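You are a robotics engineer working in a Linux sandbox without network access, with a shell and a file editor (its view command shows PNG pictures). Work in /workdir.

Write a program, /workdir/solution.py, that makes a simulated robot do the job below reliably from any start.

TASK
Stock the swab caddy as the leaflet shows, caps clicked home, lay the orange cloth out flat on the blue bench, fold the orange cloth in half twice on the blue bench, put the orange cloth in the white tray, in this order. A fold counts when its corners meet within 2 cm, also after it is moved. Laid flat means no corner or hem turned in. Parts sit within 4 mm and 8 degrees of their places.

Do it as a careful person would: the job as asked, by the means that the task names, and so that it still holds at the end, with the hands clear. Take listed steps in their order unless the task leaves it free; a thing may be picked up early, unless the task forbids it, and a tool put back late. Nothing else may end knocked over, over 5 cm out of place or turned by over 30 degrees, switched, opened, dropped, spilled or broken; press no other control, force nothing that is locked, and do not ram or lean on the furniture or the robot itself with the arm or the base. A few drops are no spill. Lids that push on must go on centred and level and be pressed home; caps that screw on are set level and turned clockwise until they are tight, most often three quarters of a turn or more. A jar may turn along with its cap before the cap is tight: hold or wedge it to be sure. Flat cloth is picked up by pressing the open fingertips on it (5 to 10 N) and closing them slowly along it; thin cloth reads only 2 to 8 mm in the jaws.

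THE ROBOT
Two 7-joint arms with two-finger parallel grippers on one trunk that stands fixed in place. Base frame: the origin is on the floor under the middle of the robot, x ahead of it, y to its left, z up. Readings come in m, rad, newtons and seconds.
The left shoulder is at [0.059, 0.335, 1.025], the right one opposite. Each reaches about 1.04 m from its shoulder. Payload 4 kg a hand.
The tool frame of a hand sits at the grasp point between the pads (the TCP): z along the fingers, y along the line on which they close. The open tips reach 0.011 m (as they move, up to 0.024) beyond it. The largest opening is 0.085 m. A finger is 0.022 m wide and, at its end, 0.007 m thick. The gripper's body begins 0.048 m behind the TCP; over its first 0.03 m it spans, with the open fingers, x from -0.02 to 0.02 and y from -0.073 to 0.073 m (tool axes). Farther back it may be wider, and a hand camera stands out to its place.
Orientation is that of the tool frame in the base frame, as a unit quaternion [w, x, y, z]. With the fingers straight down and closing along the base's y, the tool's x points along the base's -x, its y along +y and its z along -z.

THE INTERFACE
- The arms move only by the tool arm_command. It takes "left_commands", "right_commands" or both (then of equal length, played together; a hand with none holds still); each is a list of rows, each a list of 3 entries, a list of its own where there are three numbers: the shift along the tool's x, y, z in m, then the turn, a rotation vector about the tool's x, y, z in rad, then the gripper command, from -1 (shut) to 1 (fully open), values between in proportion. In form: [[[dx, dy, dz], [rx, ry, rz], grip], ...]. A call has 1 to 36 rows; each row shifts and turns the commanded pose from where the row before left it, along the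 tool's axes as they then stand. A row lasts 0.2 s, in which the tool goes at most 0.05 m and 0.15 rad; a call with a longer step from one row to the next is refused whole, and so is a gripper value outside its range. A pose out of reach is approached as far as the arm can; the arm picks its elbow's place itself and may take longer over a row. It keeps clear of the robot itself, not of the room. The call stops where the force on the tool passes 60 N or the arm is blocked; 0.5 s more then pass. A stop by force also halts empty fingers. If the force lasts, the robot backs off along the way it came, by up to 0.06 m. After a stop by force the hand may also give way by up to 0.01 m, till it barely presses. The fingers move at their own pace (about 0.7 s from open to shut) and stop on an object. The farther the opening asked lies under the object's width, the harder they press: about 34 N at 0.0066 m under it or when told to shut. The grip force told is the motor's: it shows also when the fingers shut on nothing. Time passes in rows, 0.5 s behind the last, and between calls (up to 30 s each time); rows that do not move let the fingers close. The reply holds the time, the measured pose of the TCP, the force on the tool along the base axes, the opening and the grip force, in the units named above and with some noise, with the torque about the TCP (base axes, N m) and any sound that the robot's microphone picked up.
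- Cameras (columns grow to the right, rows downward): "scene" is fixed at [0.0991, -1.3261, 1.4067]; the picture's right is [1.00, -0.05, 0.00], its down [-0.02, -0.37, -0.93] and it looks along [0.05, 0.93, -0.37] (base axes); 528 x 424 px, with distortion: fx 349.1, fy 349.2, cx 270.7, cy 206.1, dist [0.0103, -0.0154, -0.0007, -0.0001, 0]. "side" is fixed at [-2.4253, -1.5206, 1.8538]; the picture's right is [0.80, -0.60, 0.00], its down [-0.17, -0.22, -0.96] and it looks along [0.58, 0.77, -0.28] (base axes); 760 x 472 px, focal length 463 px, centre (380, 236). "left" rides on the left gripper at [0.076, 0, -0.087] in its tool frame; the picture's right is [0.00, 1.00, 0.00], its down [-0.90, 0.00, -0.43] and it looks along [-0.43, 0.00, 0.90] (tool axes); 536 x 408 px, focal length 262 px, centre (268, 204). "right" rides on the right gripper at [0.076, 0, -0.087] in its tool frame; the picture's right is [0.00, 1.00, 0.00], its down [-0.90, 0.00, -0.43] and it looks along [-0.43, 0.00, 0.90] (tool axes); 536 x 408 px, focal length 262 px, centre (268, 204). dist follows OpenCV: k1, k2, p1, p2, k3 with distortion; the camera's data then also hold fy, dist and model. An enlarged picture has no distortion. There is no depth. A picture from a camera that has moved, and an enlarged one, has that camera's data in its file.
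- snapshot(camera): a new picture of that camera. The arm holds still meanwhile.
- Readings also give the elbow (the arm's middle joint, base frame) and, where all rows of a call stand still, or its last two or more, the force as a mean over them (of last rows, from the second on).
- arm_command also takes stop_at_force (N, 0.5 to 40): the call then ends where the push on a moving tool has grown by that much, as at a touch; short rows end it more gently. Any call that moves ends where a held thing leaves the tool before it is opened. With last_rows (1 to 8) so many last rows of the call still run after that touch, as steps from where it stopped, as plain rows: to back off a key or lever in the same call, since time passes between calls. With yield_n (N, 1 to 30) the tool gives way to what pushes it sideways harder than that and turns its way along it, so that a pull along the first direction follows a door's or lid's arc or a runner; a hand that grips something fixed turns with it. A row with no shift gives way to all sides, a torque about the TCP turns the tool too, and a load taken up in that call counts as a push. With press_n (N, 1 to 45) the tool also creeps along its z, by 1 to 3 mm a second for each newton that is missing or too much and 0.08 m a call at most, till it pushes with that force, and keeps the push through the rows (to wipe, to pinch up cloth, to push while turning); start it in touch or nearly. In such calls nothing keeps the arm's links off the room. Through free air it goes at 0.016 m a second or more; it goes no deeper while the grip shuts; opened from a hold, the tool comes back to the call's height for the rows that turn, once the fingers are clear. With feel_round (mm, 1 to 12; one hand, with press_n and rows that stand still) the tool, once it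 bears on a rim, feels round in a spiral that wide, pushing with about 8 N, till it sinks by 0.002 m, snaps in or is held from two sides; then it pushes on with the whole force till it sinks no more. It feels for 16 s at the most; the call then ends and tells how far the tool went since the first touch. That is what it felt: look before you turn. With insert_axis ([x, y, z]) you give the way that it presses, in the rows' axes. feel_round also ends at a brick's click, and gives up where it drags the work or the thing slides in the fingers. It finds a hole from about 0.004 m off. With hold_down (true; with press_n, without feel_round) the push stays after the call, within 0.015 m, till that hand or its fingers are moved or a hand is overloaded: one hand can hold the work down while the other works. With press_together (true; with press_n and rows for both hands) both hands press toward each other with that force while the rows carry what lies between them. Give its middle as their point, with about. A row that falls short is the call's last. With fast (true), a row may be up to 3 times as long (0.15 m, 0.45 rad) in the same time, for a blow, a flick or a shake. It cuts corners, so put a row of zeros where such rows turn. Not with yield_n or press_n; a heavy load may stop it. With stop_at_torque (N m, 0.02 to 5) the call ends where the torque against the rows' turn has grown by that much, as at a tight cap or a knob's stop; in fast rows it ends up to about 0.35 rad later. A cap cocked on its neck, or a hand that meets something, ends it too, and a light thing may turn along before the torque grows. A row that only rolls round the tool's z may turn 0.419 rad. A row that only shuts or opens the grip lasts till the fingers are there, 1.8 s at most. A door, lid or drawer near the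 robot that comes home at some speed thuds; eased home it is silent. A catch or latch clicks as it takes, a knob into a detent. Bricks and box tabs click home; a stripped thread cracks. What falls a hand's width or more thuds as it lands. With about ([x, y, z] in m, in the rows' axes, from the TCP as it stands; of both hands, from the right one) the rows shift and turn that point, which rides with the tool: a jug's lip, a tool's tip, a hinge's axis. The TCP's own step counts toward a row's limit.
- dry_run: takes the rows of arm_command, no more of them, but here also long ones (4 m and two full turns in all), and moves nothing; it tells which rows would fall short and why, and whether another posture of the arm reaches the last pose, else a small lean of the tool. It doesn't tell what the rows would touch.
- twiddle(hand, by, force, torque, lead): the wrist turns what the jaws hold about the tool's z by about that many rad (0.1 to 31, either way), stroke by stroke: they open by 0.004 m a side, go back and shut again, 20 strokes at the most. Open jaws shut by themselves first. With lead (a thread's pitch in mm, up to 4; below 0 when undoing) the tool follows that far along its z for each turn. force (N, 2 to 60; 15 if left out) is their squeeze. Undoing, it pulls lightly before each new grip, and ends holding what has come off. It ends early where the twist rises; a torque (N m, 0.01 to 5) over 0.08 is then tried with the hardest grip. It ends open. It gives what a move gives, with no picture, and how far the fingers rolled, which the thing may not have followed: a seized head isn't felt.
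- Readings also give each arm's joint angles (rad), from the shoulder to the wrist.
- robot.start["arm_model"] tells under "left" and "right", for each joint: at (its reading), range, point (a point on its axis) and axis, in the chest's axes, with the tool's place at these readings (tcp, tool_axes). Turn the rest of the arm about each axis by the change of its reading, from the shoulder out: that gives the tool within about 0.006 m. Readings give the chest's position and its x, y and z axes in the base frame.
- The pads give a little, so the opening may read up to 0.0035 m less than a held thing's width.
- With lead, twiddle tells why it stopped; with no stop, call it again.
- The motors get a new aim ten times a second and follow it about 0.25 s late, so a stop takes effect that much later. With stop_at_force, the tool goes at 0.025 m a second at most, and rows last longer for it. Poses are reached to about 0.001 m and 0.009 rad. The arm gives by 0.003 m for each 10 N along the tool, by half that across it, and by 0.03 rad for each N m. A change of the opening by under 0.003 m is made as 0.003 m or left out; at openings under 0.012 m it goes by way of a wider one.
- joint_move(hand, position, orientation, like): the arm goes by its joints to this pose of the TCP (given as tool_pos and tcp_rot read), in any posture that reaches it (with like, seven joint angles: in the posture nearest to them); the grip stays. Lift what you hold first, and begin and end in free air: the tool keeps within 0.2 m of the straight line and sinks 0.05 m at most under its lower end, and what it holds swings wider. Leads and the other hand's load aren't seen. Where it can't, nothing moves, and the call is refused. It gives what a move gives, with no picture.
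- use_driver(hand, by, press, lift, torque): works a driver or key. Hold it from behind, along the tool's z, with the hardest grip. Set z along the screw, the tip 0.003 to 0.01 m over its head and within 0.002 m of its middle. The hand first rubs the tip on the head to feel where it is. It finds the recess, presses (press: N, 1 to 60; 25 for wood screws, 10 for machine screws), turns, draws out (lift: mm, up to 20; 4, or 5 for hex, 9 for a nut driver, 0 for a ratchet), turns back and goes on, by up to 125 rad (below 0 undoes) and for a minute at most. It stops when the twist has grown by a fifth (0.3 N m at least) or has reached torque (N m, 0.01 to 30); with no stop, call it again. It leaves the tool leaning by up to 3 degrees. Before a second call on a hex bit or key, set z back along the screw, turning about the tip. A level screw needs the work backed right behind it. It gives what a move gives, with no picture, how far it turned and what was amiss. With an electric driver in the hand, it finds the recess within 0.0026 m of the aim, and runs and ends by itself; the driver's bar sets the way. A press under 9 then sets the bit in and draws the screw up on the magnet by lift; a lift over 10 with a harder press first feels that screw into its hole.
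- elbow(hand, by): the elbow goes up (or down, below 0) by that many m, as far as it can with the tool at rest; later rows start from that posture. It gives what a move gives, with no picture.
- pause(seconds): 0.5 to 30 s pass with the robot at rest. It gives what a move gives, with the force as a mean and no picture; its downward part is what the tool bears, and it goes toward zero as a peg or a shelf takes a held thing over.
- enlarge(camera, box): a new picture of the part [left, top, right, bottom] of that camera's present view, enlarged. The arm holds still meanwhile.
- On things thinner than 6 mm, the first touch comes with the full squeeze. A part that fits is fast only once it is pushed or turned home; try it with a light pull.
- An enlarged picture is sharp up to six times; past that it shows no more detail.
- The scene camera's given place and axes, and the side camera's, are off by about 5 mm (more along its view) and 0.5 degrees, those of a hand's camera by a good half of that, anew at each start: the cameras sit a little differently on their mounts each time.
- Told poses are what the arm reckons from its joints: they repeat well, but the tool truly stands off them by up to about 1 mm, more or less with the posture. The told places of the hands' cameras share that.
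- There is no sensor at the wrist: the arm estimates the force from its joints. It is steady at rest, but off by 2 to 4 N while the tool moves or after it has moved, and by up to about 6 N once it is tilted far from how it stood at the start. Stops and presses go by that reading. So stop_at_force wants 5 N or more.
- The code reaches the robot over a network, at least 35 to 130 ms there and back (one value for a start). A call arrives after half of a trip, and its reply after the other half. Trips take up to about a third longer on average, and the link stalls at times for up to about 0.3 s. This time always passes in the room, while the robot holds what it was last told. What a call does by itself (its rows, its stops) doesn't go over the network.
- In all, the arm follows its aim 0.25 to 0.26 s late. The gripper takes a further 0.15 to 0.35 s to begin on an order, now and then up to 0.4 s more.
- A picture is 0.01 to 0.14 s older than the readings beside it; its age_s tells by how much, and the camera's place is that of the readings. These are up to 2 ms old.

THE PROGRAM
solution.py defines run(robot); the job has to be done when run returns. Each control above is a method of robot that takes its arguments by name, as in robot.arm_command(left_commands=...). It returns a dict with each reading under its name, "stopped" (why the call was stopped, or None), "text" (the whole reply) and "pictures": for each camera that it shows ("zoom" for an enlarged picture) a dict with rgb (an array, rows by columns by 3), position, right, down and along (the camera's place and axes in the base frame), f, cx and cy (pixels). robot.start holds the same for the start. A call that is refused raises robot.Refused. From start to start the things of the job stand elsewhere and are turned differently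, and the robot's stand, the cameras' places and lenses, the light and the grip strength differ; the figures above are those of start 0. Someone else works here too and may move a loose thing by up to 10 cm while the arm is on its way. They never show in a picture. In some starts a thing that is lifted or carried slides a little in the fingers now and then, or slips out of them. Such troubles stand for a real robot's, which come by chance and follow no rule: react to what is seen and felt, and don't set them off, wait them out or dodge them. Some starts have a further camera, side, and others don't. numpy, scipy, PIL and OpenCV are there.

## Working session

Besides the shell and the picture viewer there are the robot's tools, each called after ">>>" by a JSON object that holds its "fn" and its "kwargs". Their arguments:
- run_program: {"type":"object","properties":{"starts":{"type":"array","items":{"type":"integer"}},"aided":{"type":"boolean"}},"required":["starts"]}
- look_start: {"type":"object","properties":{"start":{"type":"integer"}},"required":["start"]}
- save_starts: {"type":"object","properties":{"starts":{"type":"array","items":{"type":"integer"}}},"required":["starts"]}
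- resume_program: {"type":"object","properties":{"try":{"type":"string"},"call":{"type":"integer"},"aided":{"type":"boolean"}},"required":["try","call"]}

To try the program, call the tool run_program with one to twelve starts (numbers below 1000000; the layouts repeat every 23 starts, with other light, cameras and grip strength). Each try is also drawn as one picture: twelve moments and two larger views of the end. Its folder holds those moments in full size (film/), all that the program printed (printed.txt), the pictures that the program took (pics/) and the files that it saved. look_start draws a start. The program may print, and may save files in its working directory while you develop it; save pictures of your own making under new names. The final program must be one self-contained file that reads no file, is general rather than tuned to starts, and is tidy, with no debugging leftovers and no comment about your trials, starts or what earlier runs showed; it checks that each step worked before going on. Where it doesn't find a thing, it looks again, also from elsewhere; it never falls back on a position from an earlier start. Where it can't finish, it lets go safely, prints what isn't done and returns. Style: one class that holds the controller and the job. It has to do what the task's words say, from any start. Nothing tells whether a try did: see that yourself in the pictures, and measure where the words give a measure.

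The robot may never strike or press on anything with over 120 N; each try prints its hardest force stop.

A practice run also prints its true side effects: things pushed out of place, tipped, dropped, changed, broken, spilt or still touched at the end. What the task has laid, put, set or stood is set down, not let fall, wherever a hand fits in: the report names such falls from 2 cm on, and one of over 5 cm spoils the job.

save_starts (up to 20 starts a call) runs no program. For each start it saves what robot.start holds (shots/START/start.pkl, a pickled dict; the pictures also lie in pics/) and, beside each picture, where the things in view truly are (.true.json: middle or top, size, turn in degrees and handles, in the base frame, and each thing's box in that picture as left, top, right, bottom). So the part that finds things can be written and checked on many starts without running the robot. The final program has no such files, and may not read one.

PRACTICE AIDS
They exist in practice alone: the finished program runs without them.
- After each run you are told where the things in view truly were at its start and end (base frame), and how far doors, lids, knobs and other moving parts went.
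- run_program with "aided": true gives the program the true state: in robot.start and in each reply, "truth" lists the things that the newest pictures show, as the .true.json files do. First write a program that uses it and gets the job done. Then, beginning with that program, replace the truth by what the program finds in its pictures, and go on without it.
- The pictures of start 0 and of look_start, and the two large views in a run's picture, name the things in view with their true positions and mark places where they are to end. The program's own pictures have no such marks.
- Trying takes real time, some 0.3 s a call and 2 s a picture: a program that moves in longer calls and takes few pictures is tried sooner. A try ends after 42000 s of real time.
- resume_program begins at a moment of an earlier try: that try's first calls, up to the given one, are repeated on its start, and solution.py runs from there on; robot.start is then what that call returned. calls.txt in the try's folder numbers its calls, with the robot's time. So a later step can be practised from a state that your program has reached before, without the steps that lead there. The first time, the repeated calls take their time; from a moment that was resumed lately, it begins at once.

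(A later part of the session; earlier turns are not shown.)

```bash
cd /workdir && wc -l src/*.py && cat build.sh && cat src/1_geometry.py src/2_caddy.py
```

```text
   188 src/1_geometry.py
   296 src/2_caddy.py
   162 src/3_cloth.py
   147 src/4_robot.py
   415 src/5_stock.py
   406 src/6_cloth.py
    25 src/9_end.py
    57 src/dev.py
  1639 src/lib.py
  3335 total
#!/bin/bash
# build.sh           -> clean solution.py
# build.sh dev [x.py] -> with the logging harness (and an experiment file)
cd /workdir; cat src/[0-9]*.py > src/lib.py
if [ "$1" = dev ]; then cat src/lib.py src/dev.py $2 > solution.py; else cp src/lib.py solution.py; fi
python3 -m py_compile solution.py && wc -l solution.py
"""Stocks the swab caddy, lays the orange cloth flat, folds it twice and puts it in the tray."""
from types import SimpleNamespace

import cv2
import numpy as np
from scipy import ndimage
from scipy.optimize import least_squares
from scipy.spatial.transform import Rotation

STEPS = ("stock the swab caddy", "lay the cloth flat", "fold it once", "fold it again", "put it in the tray")
HANDS = ("left", "right")
SIDE = {"left": 1.0, "right": -1.0}
UP = np.array([0.0, 0.0, 1.0])
FINGERS_DOWN = Rotation.from_euler("x", np.pi)
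ELBOW_UP = [-0.1, 0.5, -0.6, 1.4, 0.3, 1.1, -0.5]
WRIST_FLIPPED = [-0.8, 0.5, -1.3, 1.7, -2.6, -1.2, 1.0]
ELBOW_SWING = 30
WRIST_BEHIND_TCP = 0.3095
WRIST_REACH = 0.722
CAMERA_IN_TOOL = np.array([0.076, 0.0, -0.087])
CAMERA_PITCH = 25.5
FULL_OPENING = 0.085
TOUCH_FORCE = 6.0


class Unfinished(Exception):
    """A step that could not be completed."""


class Setback(Exception):
    """A move with the cloth that went wrong, after which the cloth is put down and looked at anew."""


# ---------------------------------------------------------------- geometry

def heading(degrees):
    angle = np.radians(degrees)
    return np.stack([np.cos(angle), np.sin(angle)], -1)


def bearing(vector):
    return float(np.degrees(np.arctan2(vector[1], vector[0])))


def length(vector):
    return np.linalg.norm(vector, axis=-1)


def unit(vector):
    return vector / (length(vector)[..., None] + 1e-12)


def at_height(xy, z):
    xy = np.asarray(xy, float)[..., :2]
    return np.concatenate([xy, np.broadcast_to(z, xy.shape[:-1])[..., None]], -1)


def grid(xs, ys):
    return np.stack(np.meshgrid(xs, ys, indexing="ij"), -1).reshape(-1, 2)


def ramp(value, low, high):
    return np.clip((value - low) / (high - low), 0.0, 1.0)


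def attitude(spin, lean=0.0, toward=None):
    """A hand's attitude: its spin about the vertical and the lean of its fingers along x and y, in degrees."""
    return np.r_[spin, lean * heading(spin if toward is None else toward)]


def spin_along(direction, hand="left", flipped=False):
    """The spin that turns the camera's side of the hand this way, within what the wrist can turn."""
    least = -40 if flipped else -205
    return SIDE[hand] * ((SIDE[hand] * bearing(direction) - least) % 360 + least)


def turned(vector, degrees):
    c, s = heading(degrees)
    return np.asarray(vector)[..., :2] @ [[c, s], [-s, c]]


def angle_between(first, second):
    return (bearing(second) - bearing(first) + 180) % 360 - 180


def rotation_of(angles):
    lean = Rotation.from_rotvec([angles[2], -angles[1], 0.0], degrees=True)
    return lean * Rotation.from_euler("z", angles[0], degrees=True) * FINGERS_DOWN


def attitude_of(rotation):
    fingers = rotation.apply(UP)
    lean = np.degrees(np.arctan2(length(fingers[:2]), -fingers[2])) * heading(bearing(fingers))
    upright = Rotation.from_rotvec([lean[1], -lean[0], 0.0], degrees=True).inv() * rotation
    return np.r_[bearing(upright.apply([1.0, 0.0, 0.0])), lean]


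def shoulder(hand):
    return np.array([0.059, 0.335 * SIDE[hand], 1.025])


def overreach(hand, position, angles):
    """By how much this pose lies beyond the arm's reach; below zero if it is within."""
    return length(position - WRIST_BEHIND_TCP * rotation_of(angles).apply(UP) - shoulder(hand)) - WRIST_REACH


def within_reach(hand, position, angles):
    """This pose, with the fingers leaned outward as far as the arm needs to reach it."""
    outward = np.r_[0.0, unit((position - shoulder(hand))[:2])]
    trials = [angles + extra * outward for extra in range(0, 60, 2)]
    return position, next((trial for trial in trials if overreach(hand, position, trial) < -0.005), trials[-1])


def fingertip_depth(opening):
    """How far the fingertips stand beyond the TCP at this opening."""
    return np.sqrt(0.0575 ** 2 - (opening / 2 - 0.0057) ** 2) - 0.033


def fingertips_at(spot, angles):
    """The pose in which the lowest edge of the shut fingertips lies on this spot."""
    rotation = rotation_of(angles)
    edge = -0.011 * np.clip(10 * rotation.apply([1.0, 0.0, 0.0])[2], -1, 1)
    return spot - rotation.apply([edge, 0.0, fingertip_depth(0.0)]), angles


def hand_points(opening):
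    """Points on the fingers, the gripper's body and its camera, in the tool frame."""
    half, tip = opening / 2, fingertip_depth(opening)
    profile = np.array([(0.011, half + 0.0075, tip), (0.011, half + 0.0075, tip - 0.018),
                        (0.011, half + 0.014, tip - 0.022), (0.0135, half + 0.016, tip - 0.037),
                        (0.0135, half + 0.031, tip - 0.048), (0.02, 0.069, -0.068), (0.02, 0.069, -0.09)])
    points = []
    for x, y, z in np.linspace(profile[:-1], profile[1:], 4).reshape(-1, 3):
        ys = np.linspace(half if z > tip - 0.045 else 0.0, y, 3)
        points.append(at_height(grid([-x, 0.0, x], np.r_[ys, -ys]), z))
    for z in np.arange(-0.07, -0.32, -0.025):
        points.append(at_height((0.04 if z > -0.14 else 0.05) * heading(np.arange(0, 360, 30)), z))
    for z in (-0.11, -0.077):
        points.append(at_height(grid([0.056, 0.076, 0.096], np.linspace(-0.045, 0.045, 5)), z))
    return np.concatenate(points)


def clearance(points, obstacles):
    """The least distance of these points from upright cylinders, given as rows of x, y, radius and top."""
    beside = length(points[:, None, :2] - obstacles[:, :2]) - obstacles[:, 2]
    return np.maximum(beside, points[:, 2:] - obstacles[:, 3]).min()


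def viewpoint(target, angles, distance, row):
    """The TCP position from which a hand's camera sees the target at this distance and picture row."""
    pitch = np.radians(CAMERA_PITCH) + np.arctan((row - 204) / 262)
    return target - rotation_of(angles).apply(CAMERA_IN_TOOL + distance * np.array([-np.sin(pitch), 0, np.cos(pitch)]))


# ---------------------------------------------------------------- pictures

def view_of(picture, mount):
    """A picture with its camera's place, corrected by the shift and turn of the camera on its mount."""
    axes = np.array([picture["right"], picture["down"], picture["along"]], float).T
    return SimpleNamespace(
        picture=picture, rgb=picture["rgb"], f=picture["f"], centre=np.array([picture["cx"], picture["cy"]]),
        position=np.array(picture["position"]) + axes @ mount[:3],
        axes=axes @ Rotation.from_rotvec(mount[3:]).as_matrix())


def project(view, points):
    local = (np.asarray(points) - view.position) @ view.axes
    return view.centre + view.f * local[..., :2] / np.maximum(local[..., 2:], 1e-3)


def on_plane(view, pixels, z):
    rays = at_height((np.asarray(pixels, float) - view.centre) / view.f, 1.0) @ view.axes.T
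    return view.position + rays * ((z - view.position[2]) / rays[..., 2])[..., None]


def sample(view, image, points):
    """The image's values where these points show; nan outside it."""
    if image.ndim == 3:
        return np.stack([sample(view, image[..., c], points) for c in range(image.shape[2])], -1)
    pixels = project(view, points) - 0.5
    return ndimage.map_coordinates(image, [pixels[..., 1], pixels[..., 0]], np.float32, order=1, cval=np.nan)


def above_fingers(view):
    """A mask of the picture's rows that the hand's own fingers never cover."""
    rows = (np.arange(view.rgb.shape[0]) - view.centre[1]) / view.f < 0.12
    return np.repeat(rows[:, None], view.rgb.shape[1], 1)


# ---------------------------------------------------------------- the caddy and its parts

# The caddy in its own frame: x to its back, y to its left, origin in the middle of its top.
CADDY_HALF = (0.038, 0.098)
CADDY_HEIGHT = 0.034
HOLE_DEPTH = 0.028
HOLES = {
    "spray": (0.0, 0.068, 0.0192),
    "left tube": (0.014, 0.016, 0.0096),
    "right tube": (0.014, -0.030, 0.0096),
    "torch": (0.014, -0.076, 0.011),
    "vial": (-0.021, -0.007, 0.011),
    "brush": (-0.022, -0.053, 0.0073),
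}
BOARD_MIDDLE = (-0.1, 0.0)
BOARD_HALF = (0.15, 0.125)
BOARD_THICKNESS = 0.008

# Each part along its axis, from its foot up. grasp and width: where it is held and how wide it is there;
# seat and mouth: the heights over the hole's floor at which its foot ends and enters; host: the part it caps;
# holder: the height of the fixture it stands in; rims and arcs: (height, radius) of the circles that show
# whole and half from above; clarity: the least that its rims stand out;
# bands: (from, to, radius, colour, whether its upper end shows that colour); flanks: bands that show once it lies.
PARTS = {
    "spray": SimpleNamespace(
        length=0.102, grasp=0.062, width=0.036, seat=0.0, mouth=HOLE_DEPTH, host=None, holder=0.0,
        rims=[(0.074, 0.018), (0.079, 0.016), (0.079, 0.011), (0.1, 0.007)], arcs=[(0.002, 0.018)], clarity=0.13,
        bands=[(0.0, 0.082, 0.018, "white", True)], flanks=[(0.087, 0.101, 0.007, "white", True)]),
    "cap": SimpleNamespace(
        length=0.029, grasp=0.020, width=0.027, seat=0.078, mouth=0.102, host="spray", holder=0.0,
        rims=[(0.0285, 0.0134)], arcs=[(0.0, 0.0134)], clarity=0.3,
        bands=[(0.0, 0.029, 0.0134, "blue", True)], flanks=[]),
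    "brush": SimpleNamespace(
        length=0.101, grasp=0.062, width=0.013, seat=0.0, mouth=HOLE_DEPTH, host=None, holder=0.0,
        rims=[], arcs=[], clarity=0.0,
        bands=[(0.0, 0.070, 0.0065, "green", False), (0.082, 0.101, 0.006, "white", True)], flanks=[]),
    "swab": SimpleNamespace(
        length=0.076, grasp=0.068, width=0.018, seat=0.019, mouth=0.075, host="tube", holder=0.05,
        rims=[(0.076, 0.0089)], arcs=[(0.056, 0.009)], clarity=0.3,
        bands=[(0.056, 0.076, 0.009, "red", True)], flanks=[(0.003, 0.05, 0.0012, "pale", False)]),
    "vial": SimpleNamespace(
        length=0.056, grasp=0.050, width=0.023, seat=0.0, mouth=HOLE_DEPTH, host=None, holder=0.0,
        rims=[(0.0555, 0.0114)], arcs=[(0.045, 0.0114), (0.001, 0.010)], clarity=0.27,
        bands=[(0.0, 0.044, 0.010, "purple", False), (0.045, 0.056, 0.0114, "white", True)], flanks=[]),
    "torch": SimpleNamespace(
        length=0.085, grasp=0.074, width=0.027, seat=0.0, mouth=HOLE_DEPTH, host=None, holder=0.0,
        rims=[(0.084, 0.0134), (0.085, 0.0112)], arcs=[(0.001, 0.010)], clarity=0.3,
        bands=[(0.0, 0.084, 0.011, "black", False), (0.085, 0.085, 0.011, "white", True)],
        flanks=[(0.068, 0.084, 0.0134, "black", False)]),
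    "tube": SimpleNamespace(
        length=0.075, grasp=0.063, width=0.017, seat=0.0, mouth=HOLE_DEPTH, host=None, holder=0.02,
        rims=[(0.075, 0.0085), (0.075, 0.0066)], arcs=[(0.068, 0.0087), (0.052, 0.0087)], clarity=0.26,
        bands=[(0.052, 0.068, 0.0087, "white", False)], flanks=[(0.001, 0.048, 0.008, "pale", False)]),
}
LEAFLET = [("tube", "left tube"), ("tube", "right tube"), ("swab", "left tube"), ("swab", "right tube"),
           ("spray", "spray"), ("cap", "spray"), ("torch", "torch"), ("vial", "vial"), ("brush", "brush")]


def from_caddy(caddy, points):
    """Points of the caddy's top in the base frame; caddy is its x, y, z and yaw in degrees."""
    c, s = heading(caddy[3])
    return at_height(np.asarray(points, float)[..., :2] @ [[c, s], [-s, c]] + caddy[:2], caddy[2])


def to_caddy(caddy, points):
    c, s = heading(caddy[3])
    return (points[..., :2] - caddy[:2]) @ [[c, -s], [s, c]]


def on_ground(caddy, points):
    """These points set down on the caddy, on its board or on the bench."""
    local = to_caddy(caddy, points)
    off_caddy, off_board = (np.abs(local) > CADDY_HALF).any(-1), (np.abs(local - BOARD_MIDDLE) > BOARD_HALF).any(-1)
    return at_height(points, caddy[2] - CADDY_HEIGHT * off_caddy - BOARD_THICKNESS * off_board)


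def yellow_mask(rgb):
    r, g, b = np.moveaxis(rgb.astype(np.float32) + 1, -1, 0)
    return (np.minimum(r, g) - b > 0.25 * np.maximum(r, g)) & (g > 0.76 * r) & (r > 0.8 * g) & (g > 90)


def caddy_edges():
    """Points on the edges of the caddy's top, and the way out of the yellow at each."""
    points, normals = [], []
    for axis in (0, 1):
        along = np.eye(2)[1 - axis]
        for normal in (np.eye(2)[axis], -np.eye(2)[axis]):
            for t in np.arange(0.012 - CADDY_HALF[1 - axis], CADDY_HALF[1 - axis] - 0.01, 0.004):
                points.append(normal * CADDY_HALF[axis] + along * t)
                normals.append(normal)
            for t in (-0.004, 0.0, 0.004):
                points.append(HOLES["brush"][:2] + normal * HOLES["brush"][2] + along * t)
                normals.append(-normal)
    ring = heading(np.arange(0, 360, 15))
    for name, (x, y, radius) in HOLES.items():
        if name != "brush":
            points.extend([x, y] + radius * ring)
            normals.extend(-ring)
    return np.array(points), np.array(normals)


def rough_caddy(view, heights):
    """The caddy's pose from the yellow patch that has its shape at one of these heights, or None."""
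    mask = yellow_mask(view.rgb)
    labels, count = ndimage.label(cv2.morphologyEx(np.uint8(mask), cv2.MORPH_CLOSE, np.ones((5, 5))))
    points, normals = caddy_edges()
    shifts = at_height(grid(*[np.arange(-0.014, 0.0141, 0.002)] * 2)[:, None], 0.0)
    best_score, best = 0.3, None
    for label in np.flatnonzero(np.bincount(labels.ravel())[1:] > 500) + 1:
        rows, columns = np.nonzero(labels == label)
        bright = mask * view.rgb[..., :2].sum(-1, dtype=np.float32)
        top = cv2.GaussianBlur(ramp(bright / np.percentile(bright[rows, columns] + 1, 70), 0.7, 0.95), (0, 0), 1.0)
        for z in heights:
            middle, (a, b), angle = cv2.minAreaRect(np.float32(on_plane(view, np.c_[columns, rows] + 0.5, z)[:, :2]))
            if abs(max(a, b) - 2 * CADDY_HALF[1]) > 0.02 or abs(min(a, b) - 2 * CADDY_HALF[0]) > 0.04:
                continue
            for yaw in angle + 90 * (a > b) + grid([0, 180], np.arange(-4, 5, 2)).sum(1):
                pose = np.r_[middle, z, (yaw + 180) % 360 - 180]
                inner, outer = (sample(view, top, from_caddy(pose, points + k * normals) + shifts)
                                for k in (-0.0025, 0.0025))
                scores = np.nan_to_num(inner - outer).mean(1)
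                if scores.max() > best_score:
                    best_score, best = scores.max(), pose + np.r_[shifts[scores.argmax(), 0], 0]
    return best


def seen_caddy_edges(view, caddy, span):
    """Where the caddy's edges show in the picture: their indices and pixels."""
    points, normals = caddy_edges()
    steps = np.linspace(-span, span, 25)
    lines = from_caddy(caddy, points[:, None] + steps[:, None] * normals[:, None])
    colours = sample(view, view.rgb, lines)
    inner = sample(view, np.float32(yellow_mask(view.rgb)), lines[:, 0]) > 0.9
    change = length(colours - colours[:, :3].mean(1, keepdims=True))
    slope = ndimage.gaussian_filter1d(np.nan_to_num(change), 1.5, axis=1, order=1, mode="nearest")
    slope *= np.exp(-0.5 * (steps / span) ** 2)
    weight = np.maximum(slope - 0.7 * slope.max(1, keepdims=True), 0) + 1e-9
    offset = weight @ steps / weight.sum(1)
    good = inner & np.isfinite(change).all(1) & (np.nan_to_num(change).max(1) > 25) & (np.abs(offset) < 0.8 * span)
    return np.flatnonzero(good), project(view, from_caddy(caddy, points + offset[:, None] * normals))[good]


def fit_caddy(pictures, caddy, mount, fit_mount=False, fit_height=False):
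    """The caddy's pose and the camera's mount that fit the pictures best, and the share of edges that agree."""
    points, normals = caddy_edges()
    state = np.r_[caddy, mount]
    free = np.r_[True, True, fit_height, True, [fit_mount] * 6]
    scale = np.r_[0.003, 0.003, 0.003, 1.0, [0.003] * 3, [0.005] * 3]
    tolerance = 0.0005 * np.sqrt(len(points))

    def residuals(values):
        state[free] = values * scale[free]
        misses = [0.4 * state[4:] / scale[4:]]
        for picture, (index, pixels) in zip(pictures, found):
            local = to_caddy(state, on_plane(view_of(picture, state[4:]), pixels, state[2]))
            misses.append(((local - points[index]) * normals[index]).sum(1) / tolerance)
        return np.concatenate(misses)

    for span in (0.007, 0.005, 0.003, 0.002):
        found = [seen_caddy_edges(view_of(picture, state[4:]), state[:4], span) for picture in pictures]
        fit = least_squares(residuals, state[free] / scale[free], loss="soft_l1", f_scale=0.0005 / tolerance)
        misses = residuals(fit.x)[6:] * tolerance
    return state[:4], state[4:], np.sum(np.abs(misses) < 0.001) / (len(points) * len(pictures))


def board_grey(view, caddy):
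    """The colour of the grey board in front of the caddy."""
    spots = from_caddy(caddy, grid(np.arange(-0.23, -0.06, 0.005), np.arange(-0.1, 0.1, 0.005)))
    return np.nanmedian(sample(view, view.rgb, spots - CADDY_HEIGHT * UP), 0)


def colour_maps(view, grey):
    """How well each pixel fits each colour name, given the colour that the board has in the picture."""
    r, g, b = np.moveaxis(cv2.GaussianBlur(np.float32(view.rgb), (0, 0), 0.7) / np.float32(grey) + 0.02, -1, 0)
    top, warm = np.maximum(np.maximum(r, g), b), np.minimum(r, g)
    lit = ramp(top, 0.2, 0.35)
    least = np.minimum(r, b)
    around = cv2.medianBlur(np.uint8(np.clip(120 * least, 90, 255)), 101) / 120
    return {
        "white": ramp(warm + 1.5 * np.clip(warm - b, -0.05, 0.2), 1.15, 1.4) * ramp(b / r, 0.62, 0.72),
        "pale": ramp(least / around, 1.05, 1.15),
        "black": ramp(top, 0.7, 0.5),
        "red": ramp((r - g) / r, 0.2, 0.4) * ramp((g - b) / r, 0.2, 0.1) * ramp((r - b) / r, 0.1, 0.3) * lit,
        "blue": ramp((b - r) / b, 0.48, 0.62) * ramp((b - g) / b, 0.15, 0.28) * lit,
        "purple": ramp((np.minimum(r, b) - g) / top, 0.05, 0.15) * ramp(b / r, 0.9, 1.1) * lit,
        "green": ramp((g - np.maximum(r, b)) / g, 0.1, 0.25) * lit,
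    }


def colour_scores(views, kind, feet, axes, lying):
    """How well the pictures show this part's colours inside its outline and not outside, for each trial pose."""
    def mean(colour, points):
        return np.nan_to_num(sample(view, view.maps[colour], np.array(points))).mean(0)

    total, weights = 0.0, 0.0
    for view in views:
        sight = unit(view.position - feet - PARTS[kind].grasp * axes)
        across = unit(np.cross(axes, sight + 1e-4))
        facing, upward = np.cross(across, axes), np.cross(sight, across)
        cosine = (axes * sight).sum(-1)
        for low, high, radius, colour, shows in PARTS[kind].bands + lying * PARTS[kind].flanks:
            side_area = 2 * radius * (high - low) * length(np.cross(axes, sight))
            end_area = np.pi * radius ** 2 * np.maximum(cosine, 0) * shows
            side = mean(colour, [feet + t * axes + radius * (c * across + s * facing)
                                 for t in low + (high - low) * np.array([0.1, 0.5, 0.9])
                                 for c, s in heading([45, 90, 135])])
            end = mean(colour, [feet + high * axes + 0.8 * radius * (c * across + s * facing)
                                for c, s in heading(np.arange(0, 360, 45))]) if shows else 0.0
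            outside = mean(colour, [feet + t * axes + radius * (c * across - s * np.sign(cosine)[:, None] * facing)
                                    + 0.003 * (c * across + s * upward)
                                    for t, first in ((high, 0), (low, 180))
                                    for c, s in heading(first + np.arange(0, 181, 45))])
            area = side_area + end_area + 1e-9
            total = total + np.sqrt(area) * ((side * side_area + end * end_area) / area - outside)
            weights = weights + np.sqrt(area)
    return total / weights


def find_part(views, kind, spots, lying):
    """The pose, upright or lying on one of these spots, in which this kind of part fits the pictures best."""
    part = PARTS[kind]
    bands = part.bands[:1] if lying else part.bands
    middle = lying * (bands[0][0] + bands[0][1]) / 2
    spots = spots + lying * part.width / 2 * UP
    presence = sum(np.nan_to_num(sample(view, view.maps[colour], spots + (not lying) * (low + high) / 2 * UP))
                   for view in views for low, high, _, colour, _ in bands)
    spots = spots[np.argsort(-presence, kind="stable")[:300 if lying else 1500]]
    axes = at_height(heading(np.arange(0, 360, 15)), 0.0) if lying else UP[None]
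    feet, axes = (spots[:, None] - middle * axes).reshape(-1, 3), np.tile(axes, (len(spots), 1))
    scores = colour_scores(views, kind, feet, axes, lying)
    ticks = np.arange(-2, 3)
    dx, dy, turn = (t.ravel() for t in np.meshgrid(ticks, ticks, ticks if lying else [0]))
    for step in (0.002, 0.001):
        keep = np.argsort(-scores)[:8]
        centres = (feet[keep] + middle * axes[keep])[:, None] + step * np.c_[dx, dy, 0 * dx]
        axes = unit(axes[keep][:, None] + (30 * step * turn)[:, None] * np.cross(UP, axes[keep])[:, None])
        feet, axes = (centres - middle * axes).reshape(-1, 3), axes.reshape(-1, 3)
        scores = colour_scores(views, kind, feet, axes, lying)
    best = scores > scores.max() - 0.01
    best &= (length(feet - feet[scores.argmax()]) < 0.01) & (axes @ axes[scores.argmax()] > 0.95)
    return SimpleNamespace(kind=kind, foot=feet[best].mean(0), axis=unit(axes[best].mean(0)), lying=lying,
                           score=scores.max())


def body_points(kind, foot, axis, start=0.0, margin=0.0):
    """Points on the cylinder that encloses a part, from a height on its axis to its top."""
    across = unit(np.cross(axis, [0.6, 0.8, 0.001]))
    ring = (PARTS[kind].width / 2 + margin) * heading(np.arange(0, 360, 30)) @ [across, np.cross(axis, across)]
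    return np.concatenate([foot + t * axis + ring for t in np.linspace(start - margin, PARTS[kind].length + margin, 6)])


def blank_out(view, kind, foot, axis):
    """Clears a part that has been identified from the picture's colour maps."""
    outline = cv2.convexHull(np.int32(project(view, body_points(kind, foot, axis, PARTS[kind].bands[0][0], 0.003))))
    for image in view.maps.values():
        cv2.fillConvexPoly(image, outline, 0)


def circle_contrast(view, circles, feet, axes, angles):
    """How clearly these circles of a nearly upright part stand out in the picture, for each trial pose."""
    image = np.log(cv2.GaussianBlur(np.float32(view.rgb), (0, 0), 0.8) + 20)
    ring = at_height(heading(angles), 0.0)
    ring = ring - (axes @ ring.T)[..., None] * UP
    score = 0.0
    for height, radius in circles:
        centres = (feet + height * axes)[:, None]
        inner, outer = (sample(view, image, centres + (radius + k) * ring) for k in (-0.0004, 0.0004))
        contrast = length(np.nan_to_num(inner - outer))
        score = score + (contrast / (contrast + 0.06)).mean(1) / len(circles)
    return score


def find_rim(view, kind, foot, span):
    """An upright part's foot near this one, from the circles at its top; None if they do not show."""
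    usual = None
    for reach, step in ((span, 0.0007), (0.0007, 0.00015)):
        feet = foot + at_height(grid(*[np.arange(-reach, reach + 1e-6, step)] * 2), 0.0)
        scores = circle_contrast(view, PARTS[kind].rims, feet, UP[None], np.arange(0, 360, 10))
        foot, usual = feet[scores.argmax()], usual or np.median(scores)
    return foot if scores.max() - usual > PARTS[kind].clarity else None


def find_held(view, kind, foot, forward):
    """The foot and axis of a part that hangs in the fingers, which let it shift and tip along forward."""
    part = PARTS[kind]
    seen = find_rim(view, kind, foot, 0.008)
    if seen is None:
        return foot, UP
    top = seen + part.length * UP
    tips = np.radians(np.arange(-15, 15.1, 0.25))
    axes = np.outer(np.sin(tips), forward) + np.outer(np.cos(tips), UP)
    scores = circle_contrast(view, part.arcs, top - part.length * axes, axes, bearing(forward) + np.arange(-50, 51, 5))
    axis = axes[np.argmax(scores - 0.7 * np.abs(tips))]
    return top - part.length * axis, axis
```

```bash
cd /workdir && cat src/3_cloth.py src/4_robot.py
```

```text
# ---------------------------------------------------------------- the cloth and the tray

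CLOTH_SIDE = 0.3
OUTLINE_STEP = 0.002
CORNER_HOLD = 0.04
PINCH_OPENING = 0.036
FINGER_HALF = 0.011
OVERHANG = 0.017
MARGIN = 0.025
COMB = ((-0.11, 0.1, 5), (0.0, 0.08, 5), (0.12, 0.08, 8))
LAY_IN = ((0.05, 0.2, 45), (0.05, 0.145, 45), (0.005, 0.1, 45), (-0.03, 0.055, 40), (-0.045, 0.02, 35))
EDGE_LEAN = 55
EDGE_OPENING = 0.05
TRAY_HALF = (0.11, 0.105)
TRAY_HEIGHT = 0.025


def cross(a, b):
    return a[..., 0] * b[..., 1] - a[..., 1] * b[..., 0]


def orange_mask(rgb):
    r, g, b = np.moveaxis(cv2.GaussianBlur(np.float32(rgb), (0, 0), 0.8) + 1, -1, 0)
    return (r > 1.25 * b) & (r > 80) & (g - b > 0.12 * (r - b)) & ((g - b < 0.7 * (r - b)) | (r > 245))


def outline_of(view, mask, z):
    """The outline of the mask's largest patch on this plane, anticlockwise in even steps, or None."""
    contours = cv2.findContours(cv2.morphologyEx(np.uint8(mask), cv2.MORPH_OPEN, np.ones((2, 2))),
                                cv2.RETR_EXTERNAL, cv2.CHAIN_APPROX_NONE)[0]
    contour = max(contours, key=cv2.contourArea, default=[])
    if len(contour) < 60:
        return None
    points = on_plane(view, ndimage.gaussian_filter1d(contour[:, 0] + 0.0, 1.0, axis=0, mode="wrap"), z)[:, :2]
    points = points if area_of(points) > 0 else points[::-1]
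    run = np.r_[0.0, np.cumsum(length(np.roll(points, -1, 0) - points))]
    steps = np.arange(0.0, run[-1], OUTLINE_STEP)
    return np.stack([np.interp(steps, run[:-1], points[:, axis], period=run[-1]) for axis in (0, 1)], -1)


def area_of(outline):
    return cross(outline, np.roll(outline, -1, 0)).sum() / 2


def centre_of(outline):
    ahead = np.roll(outline, -1, 0)
    return cross(outline, ahead) @ (outline + ahead) / (6 * area_of(outline))


def find_corners(outline):
    """The outline's outward corners, each with its index, tip, inward direction and angle."""
    ahead, behind = (unit(np.roll(outline, -steps, 0) - outline) for steps in (10, -10))
    angles = np.degrees(np.arctan2(cross(ahead, behind), (ahead * behind).sum(1))) % 360
    corners = []
    for index in np.flatnonzero((angles == ndimage.minimum_filter1d(angles, 21, mode="wrap")) & (angles < 140)):
        edges = [np.take(outline, index + way * np.arange(4, 28), 0, mode="wrap") for way in (1, -1)]
        ways = [unit(edge[12:].mean(0) - edge[:12].mean(0)) for edge in edges]
        corners.append(SimpleNamespace(index=index, tip=outline[index], inward=unit(ways[0] + ways[1]),
                                       angle=angle_between(*ways) % 360))
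    return [corner for corner in corners if corner.angle < 150]


def find_sides(outline):
    """The outline's long straight sides: their ends in anticlockwise order, inward bearing and how like a hem each is."""
    vertices = cv2.approxPolyDP(np.float32(outline), 0.012, True)[:, 0]
    spans = np.roll(vertices, -1, 0) - vertices
    sides = []
    for index in np.flatnonzero(length(spans) > 0.12):
        along, inward = turned(outline - vertices[index], -bearing(spans[index])).T
        share = along / length(spans[index])
        points = outline[(np.abs(share - 0.5) < 0.42) & (np.abs(inward) < 0.02)]
        axis = np.linalg.svd(points - points.mean(0), full_matrices=False)[2][0]
        way = axis * np.sign(axis @ spans[index])
        run = (outline[(np.abs(share - 0.5) < 0.6) & (np.abs(inward) < 0.025)] - points.mean(0)) @ way
        turns = [abs(angle_between(spans[index + step - 1], spans[(index + step) % len(spans)]) - 90) for step in (0, 1)]
        sides.append(SimpleNamespace(
            ends=points.mean(0) + np.outer([run.min(), run.max()], way), way=bearing(turned(way, 90)), length=np.ptp(run),
            flaw=abs(np.ptp(run) - CLOTH_SIDE) + 0.001 * np.minimum(turns, 30).sum() + 3 * cross(points, way).std()))
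    return sides


def side_facing(sides, way):
    """The side whose inward bearing is nearest to this one."""
    side = max(sides, key=lambda side: heading(side.way) @ heading(way), default=None)
    if side is None or heading(side.way) @ heading(way) < 0.5:
        raise Setback("the cloth has no straight side there")
    return side


def fit_rectangle(outline):
    """The corners of the least rectangle round an outline, anticlockwise from the near left one."""
    box = np.float64(cv2.boxPoints(cv2.minAreaRect(np.float32(outline))))
    box = box if area_of(box) > 0 else box[::-1]
    return np.roll(box, -np.argmax(box[:, 1] - box[:, 0]), 0)


def shows_bench(view, points):
    r, g, b = np.moveaxis(sample(view, view.rgb, points), -1, 0)
    return (b > 1.1 * r) & (b > g) & (b > 90)


def find_bench_edge(view, bench):
    """The x at which the blue top begins."""
    xs = np.arange(0.35, 0.8, 0.002)
    blue = shows_bench(view, at_height(grid(xs, np.linspace(-0.3, 0.3, 31)), bench)).reshape(len(xs), -1).mean(1)
    return xs[np.argmax(np.cumsum(0.3 - blue))] + 0.002


def fit_corners(outline):
    """Where the lines along the outline's four sides meet, in the order of the corners of its rectangle."""
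    box = fit_rectangle(outline)
    marks = np.linspace(box, np.roll(box, -1, 0), 6)[[1, 4]]
    starts, ends = outline[length(marks[..., None, :] - outline).argmin(-1)]
    ways, before = ends - starts, np.roll(ends - starts, 1, 0)
    return starts + ways * (cross(np.roll(starts, 1, 0) - starts, before) / (cross(ways, before) + 1e-12))[:, None]


def gaps_to(outline, points):
    return length(points[..., None, :] - outline).min(-1)


def curled_corners(outline):
    """Which corners of the open cloth fall short of where its sides meet."""
    return np.flatnonzero(gaps_to(outline, fit_corners(outline)) > 0.0075)


def has_shape(outline, folds, slack=0.0):
    """Whether the outline is that of the cloth halved so many times, with nothing turned in or sticking out."""
    corners = fit_corners(outline)
    border = np.linspace(corners, np.roll(corners, -1, 0), 12)
    halved = np.array([folds > 0, folds > 0, folds > 1, folds > 1])
    misses = np.sort(length(border[-1] - border[0])) - (CLOTH_SIDE - 0.007) / (1 + halved)
    return ((np.abs(misses) < np.where(halved, 0.009, 0.013) + slack / 3).all()
            and gaps_to(outline, border).max() < 0.014 + slack)


def is_packet(outline):
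    """Whether the outline is that of the cloth folded twice, also where it does not lie level."""
    box = fit_rectangle(outline)
    return area_of(outline) > 0.2 * CLOTH_SIDE ** 2 and length(box - np.roll(box, 1, 0)).max() < CLOTH_SIDE / 2 + 0.025


def find_tray(view, bench):
    """The tray's pose (x, y, height of its rim and yaw) where the picture shows it pale on blue, or None."""
    r, _, b = np.moveaxis(np.float32(view.rgb) + 1, -1, 0)
    tint = np.where(above_fingers(view) & ~orange_mask(view.rgb), r / b, np.nan)
    step, z = 0.003, bench + TRAY_HEIGHT
    xs, ys, ticks = np.arange(0.4, 1.1, step), np.arange(-0.7, 0.1, step), step * np.arange(-60, 61)
    plan = sample(view, tint, at_height(grid(xs, ys), z)).reshape(len(xs), -1)
    blue = np.nanpercentile(plan, 30)
    pale = np.float32(np.nan_to_num(2 * ramp((plan - blue) / (1 - blue), 0.35, 0.65) - 1))
    best_score, best = 0.45, None
    for yaw in np.arange(0, 180, 3):
        beyond = (np.abs(turned(grid(ticks, ticks), -yaw)) - TRAY_HALF).max(1).reshape(len(ticks), -1)
        kernel = np.float32(-np.sign(beyond) * (np.abs(beyond) < 0.012))
        scores = cv2.filter2D(pale, -1, kernel / np.abs(kernel).sum(), borderType=cv2.BORDER_CONSTANT)
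        row, column = np.unravel_index(scores.argmax(), scores.shape)
        if scores.max() > best_score:
            best_score, best = scores.max(), np.array([xs[row], ys[column], z, yaw])
    return best


class Job:
    """The controller of both arms and the job that they do."""

    def __init__(self, robot):
        self.robot = robot
        self.state = robot.start
        self.opening = {hand: FULL_OPENING for hand in HANDS}
        self.mount = {hand: np.zeros(6) for hand in HANDS}
        self.steps_done = 0
        self.clicked = False
        self.caddy = None
        self.grey = None
        self.bench = None
        self.loose = []
        self.holders = []
        self.stocked = []
        self.held = None
        self.tray = None
        self.front = None
        self.lead = 0.0
        self.flipped = dict.fromkeys(HANDS, False)

    # ------------------------------------------------------------ moving

    def pose(self, hand):
        w, x, y, z = self.state[hand + "_tcp_rot"]
        spin, *lean = attitude_of(Rotation.from_quat([x, y, z, w]))
        return np.array(self.state[hand + "_tool_pos"]), np.r_[spin_along(heading(spin), hand, self.flipped[hand]), lean]

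    def row(self, hand, shift=(0, 0, 0), turn=(0, 0, 0)):
        grip = float(np.clip(2 * self.opening[hand] / FULL_OPENING - 1, -1, 1))
        return [[float(value) for value in shift], [float(value) for value in turn], grip]

    def play(self, rows, **options):
        """Plays the rows of one or both hands; False if the call was stopped."""
        for first in range(0, len(next(iter(rows.values()))), 36):
            commands = {hand + "_commands": rows[hand][first:first + 36] for hand in rows}
            self.state = self.robot.arm_command(**commands, **options)
            self.clicked = self.clicked or "snap" in str(self.state.get("heard"))
            if self.state["stopped"]:
                return False
        return True

    def move_both(self, *stages, step=0.04, **options):
        """Moves through stages, each of which gives some hands a position and an attitude."""
        poses = {hand: self.pose(hand) for stage in stages for hand in stage}
        rows = {hand: [] for hand in poses}
        for stage in stages:
            goals = {**poses, **stage}
            count = max(max(length(np.subtract(goals[hand][0], poses[hand][0])) / step,
                            length(goals[hand][1] - poses[hand][1]) / min(7.5, 250 * step), 1) for hand in poses)
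            count = int(np.ceil(count))
            for hand in poses:
                shift = np.subtract(goals[hand][0], poses[hand][0]) / count
                turns = [rotation_of(angles) for angles in np.linspace(poses[hand][1], goals[hand][1], count + 1)]
                rows[hand] += [self.row(hand, before.inv().apply(shift), (before.inv() * after).as_rotvec())
                               for before, after in zip(turns, turns[1:])]
            poses = goals
        return self.play(rows, **options)

    def reach(self, *stages, **options):
        """Moves through stages one by one; a setback if a hand does not get there or the cloth that it holds slips."""
        holding = [hand for hand in HANDS if self.has_cloth(hand)]
        for stage in stages:
            for hand, (_, angles) in stage.items():
                if max(length(angles[1:]), length(self.pose(hand)[1][1:])) > 28:
                    self.splay(hand)
            for _ in range(2):
                self.move_both(stage, **options)
                if not all(self.has_cloth(hand) for hand in holding):
                    raise Setback("the cloth slipped")
                if all(length(self.pose(hand)[0] - position) < 0.008 for hand, (position, _) in stage.items()):
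                    break
            else:
                raise Setback("a hand did not get to its place")

    def splay(self, hand):
        """Swings the elbow outward, so that the wrist does not pass through straight as the fingers lean forward."""
        position, angles = self.pose(hand)
        line = unit(position - WRIST_BEHIND_TCP * rotation_of(angles).apply(UP) - shoulder(hand))
        arm, top = (way - (way @ line) * line for way in (self.state[hand + "_elbow"] - shoulder(hand), UP))
        drop = arm[2] - heading(ELBOW_SWING)[0] * length(arm) * length(top)
        if drop > 0.012 and SIDE[hand] * np.cross(arm, top) @ line > 0:
            self.state = self.robot.elbow(hand=hand, by=-float(drop))

    def move(self, hand, *poses, **options):
        return self.move_both(*[{hand: pose} for pose in poses], **options)

    def shift(self, hand, offset, **options):
        position, angles = self.pose(hand)
        return self.move(hand, (position + offset, angles), **options)

    def feel(self, hand, position, angles, force=TOUCH_FORCE):
        """Moves slowly toward a pose; False if the hand met something on the way."""
        return self.move(hand, (position, angles), step=0.005, stop_at_force=force)

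    def travel(self, hand, position, angles, over):
        """Goes to a pose by way of a height that clears whatever stands on the bench."""
        here, now = self.pose(hand)
        way = [within_reach(hand, at_height(point, over), turn)
               for point, turn in ((here, now), (position, angles)) if point[2] < over - 0.005]
        return self.move(hand, *way, (position, angles))

    def set_opening(self, hands, opening):
        self.opening.update({hand: opening for hand in hands})
        self.play({hand: [self.row(hand)] for hand in hands})

    def get_ready(self, hand, flipped=False):
        """Brings the hand before its shoulder, its camera ahead or, with the wrist flipped, outward."""
        position, angles = [0.48, 0.3 * SIDE[hand], 1.02], attitude(60 * SIDE[hand] * flipped, 10, 0)
        x, y, z, w = rotation_of(angles).as_quat().tolist()
        for _ in range(2):
            try:
                self.state = self.robot.joint_move(hand=hand, position=position, orientation=[w, x, y, z],
                                                   like=WRIST_FLIPPED if flipped else ELBOW_UP)
                self.flipped[hand] = flipped
                return
            except self.robot.Refused:
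                self.move(hand, (position + 0.05 * UP, angles))

    def park(self, *hands, flipped=True):
        """Takes the hands up and back before their shoulders."""
        poses = {hand: self.pose(hand) for hand in hands}
        low = {hand: within_reach(hand, at_height(position, self.bench + 0.22), angles)
               for hand, (position, angles) in poses.items() if position[2] < self.bench + 0.2}
        if low:
            self.move_both(low)
        for hand in hands:
            self.get_ready(hand, flipped)

    # ------------------------------------------------------------ looking

    def look(self, hand, target=None, radius=None):
        """A picture from the hand at rest, enlarged around the target if there is one."""
        self.state = self.robot.pause(seconds=0.5)
        if target is None:
            return view_of(self.robot.snapshot(camera=hand)["pictures"][hand], self.mount[hand])
        position, angles = self.pose(hand)
        local = rotation_of(angles).inv().apply(target - position) - CAMERA_IN_TOOL
        c, s = heading(CAMERA_PITCH)
        depth = local @ [-s, 0, c]
        half = np.clip(262 * radius / depth, 34, 204) * np.array([536 / 408, 1])
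        middle = np.clip([268, 204] + 262 * np.array([local[1], local @ [-c, 0, -s]]) / depth, half, [536, 408] - half)
        box = [int(round(value)) for value in np.r_[middle - half, middle + half]]
        return view_of(self.robot.enlarge(camera=hand, box=box)["pictures"]["zoom"], self.mount[hand])
```

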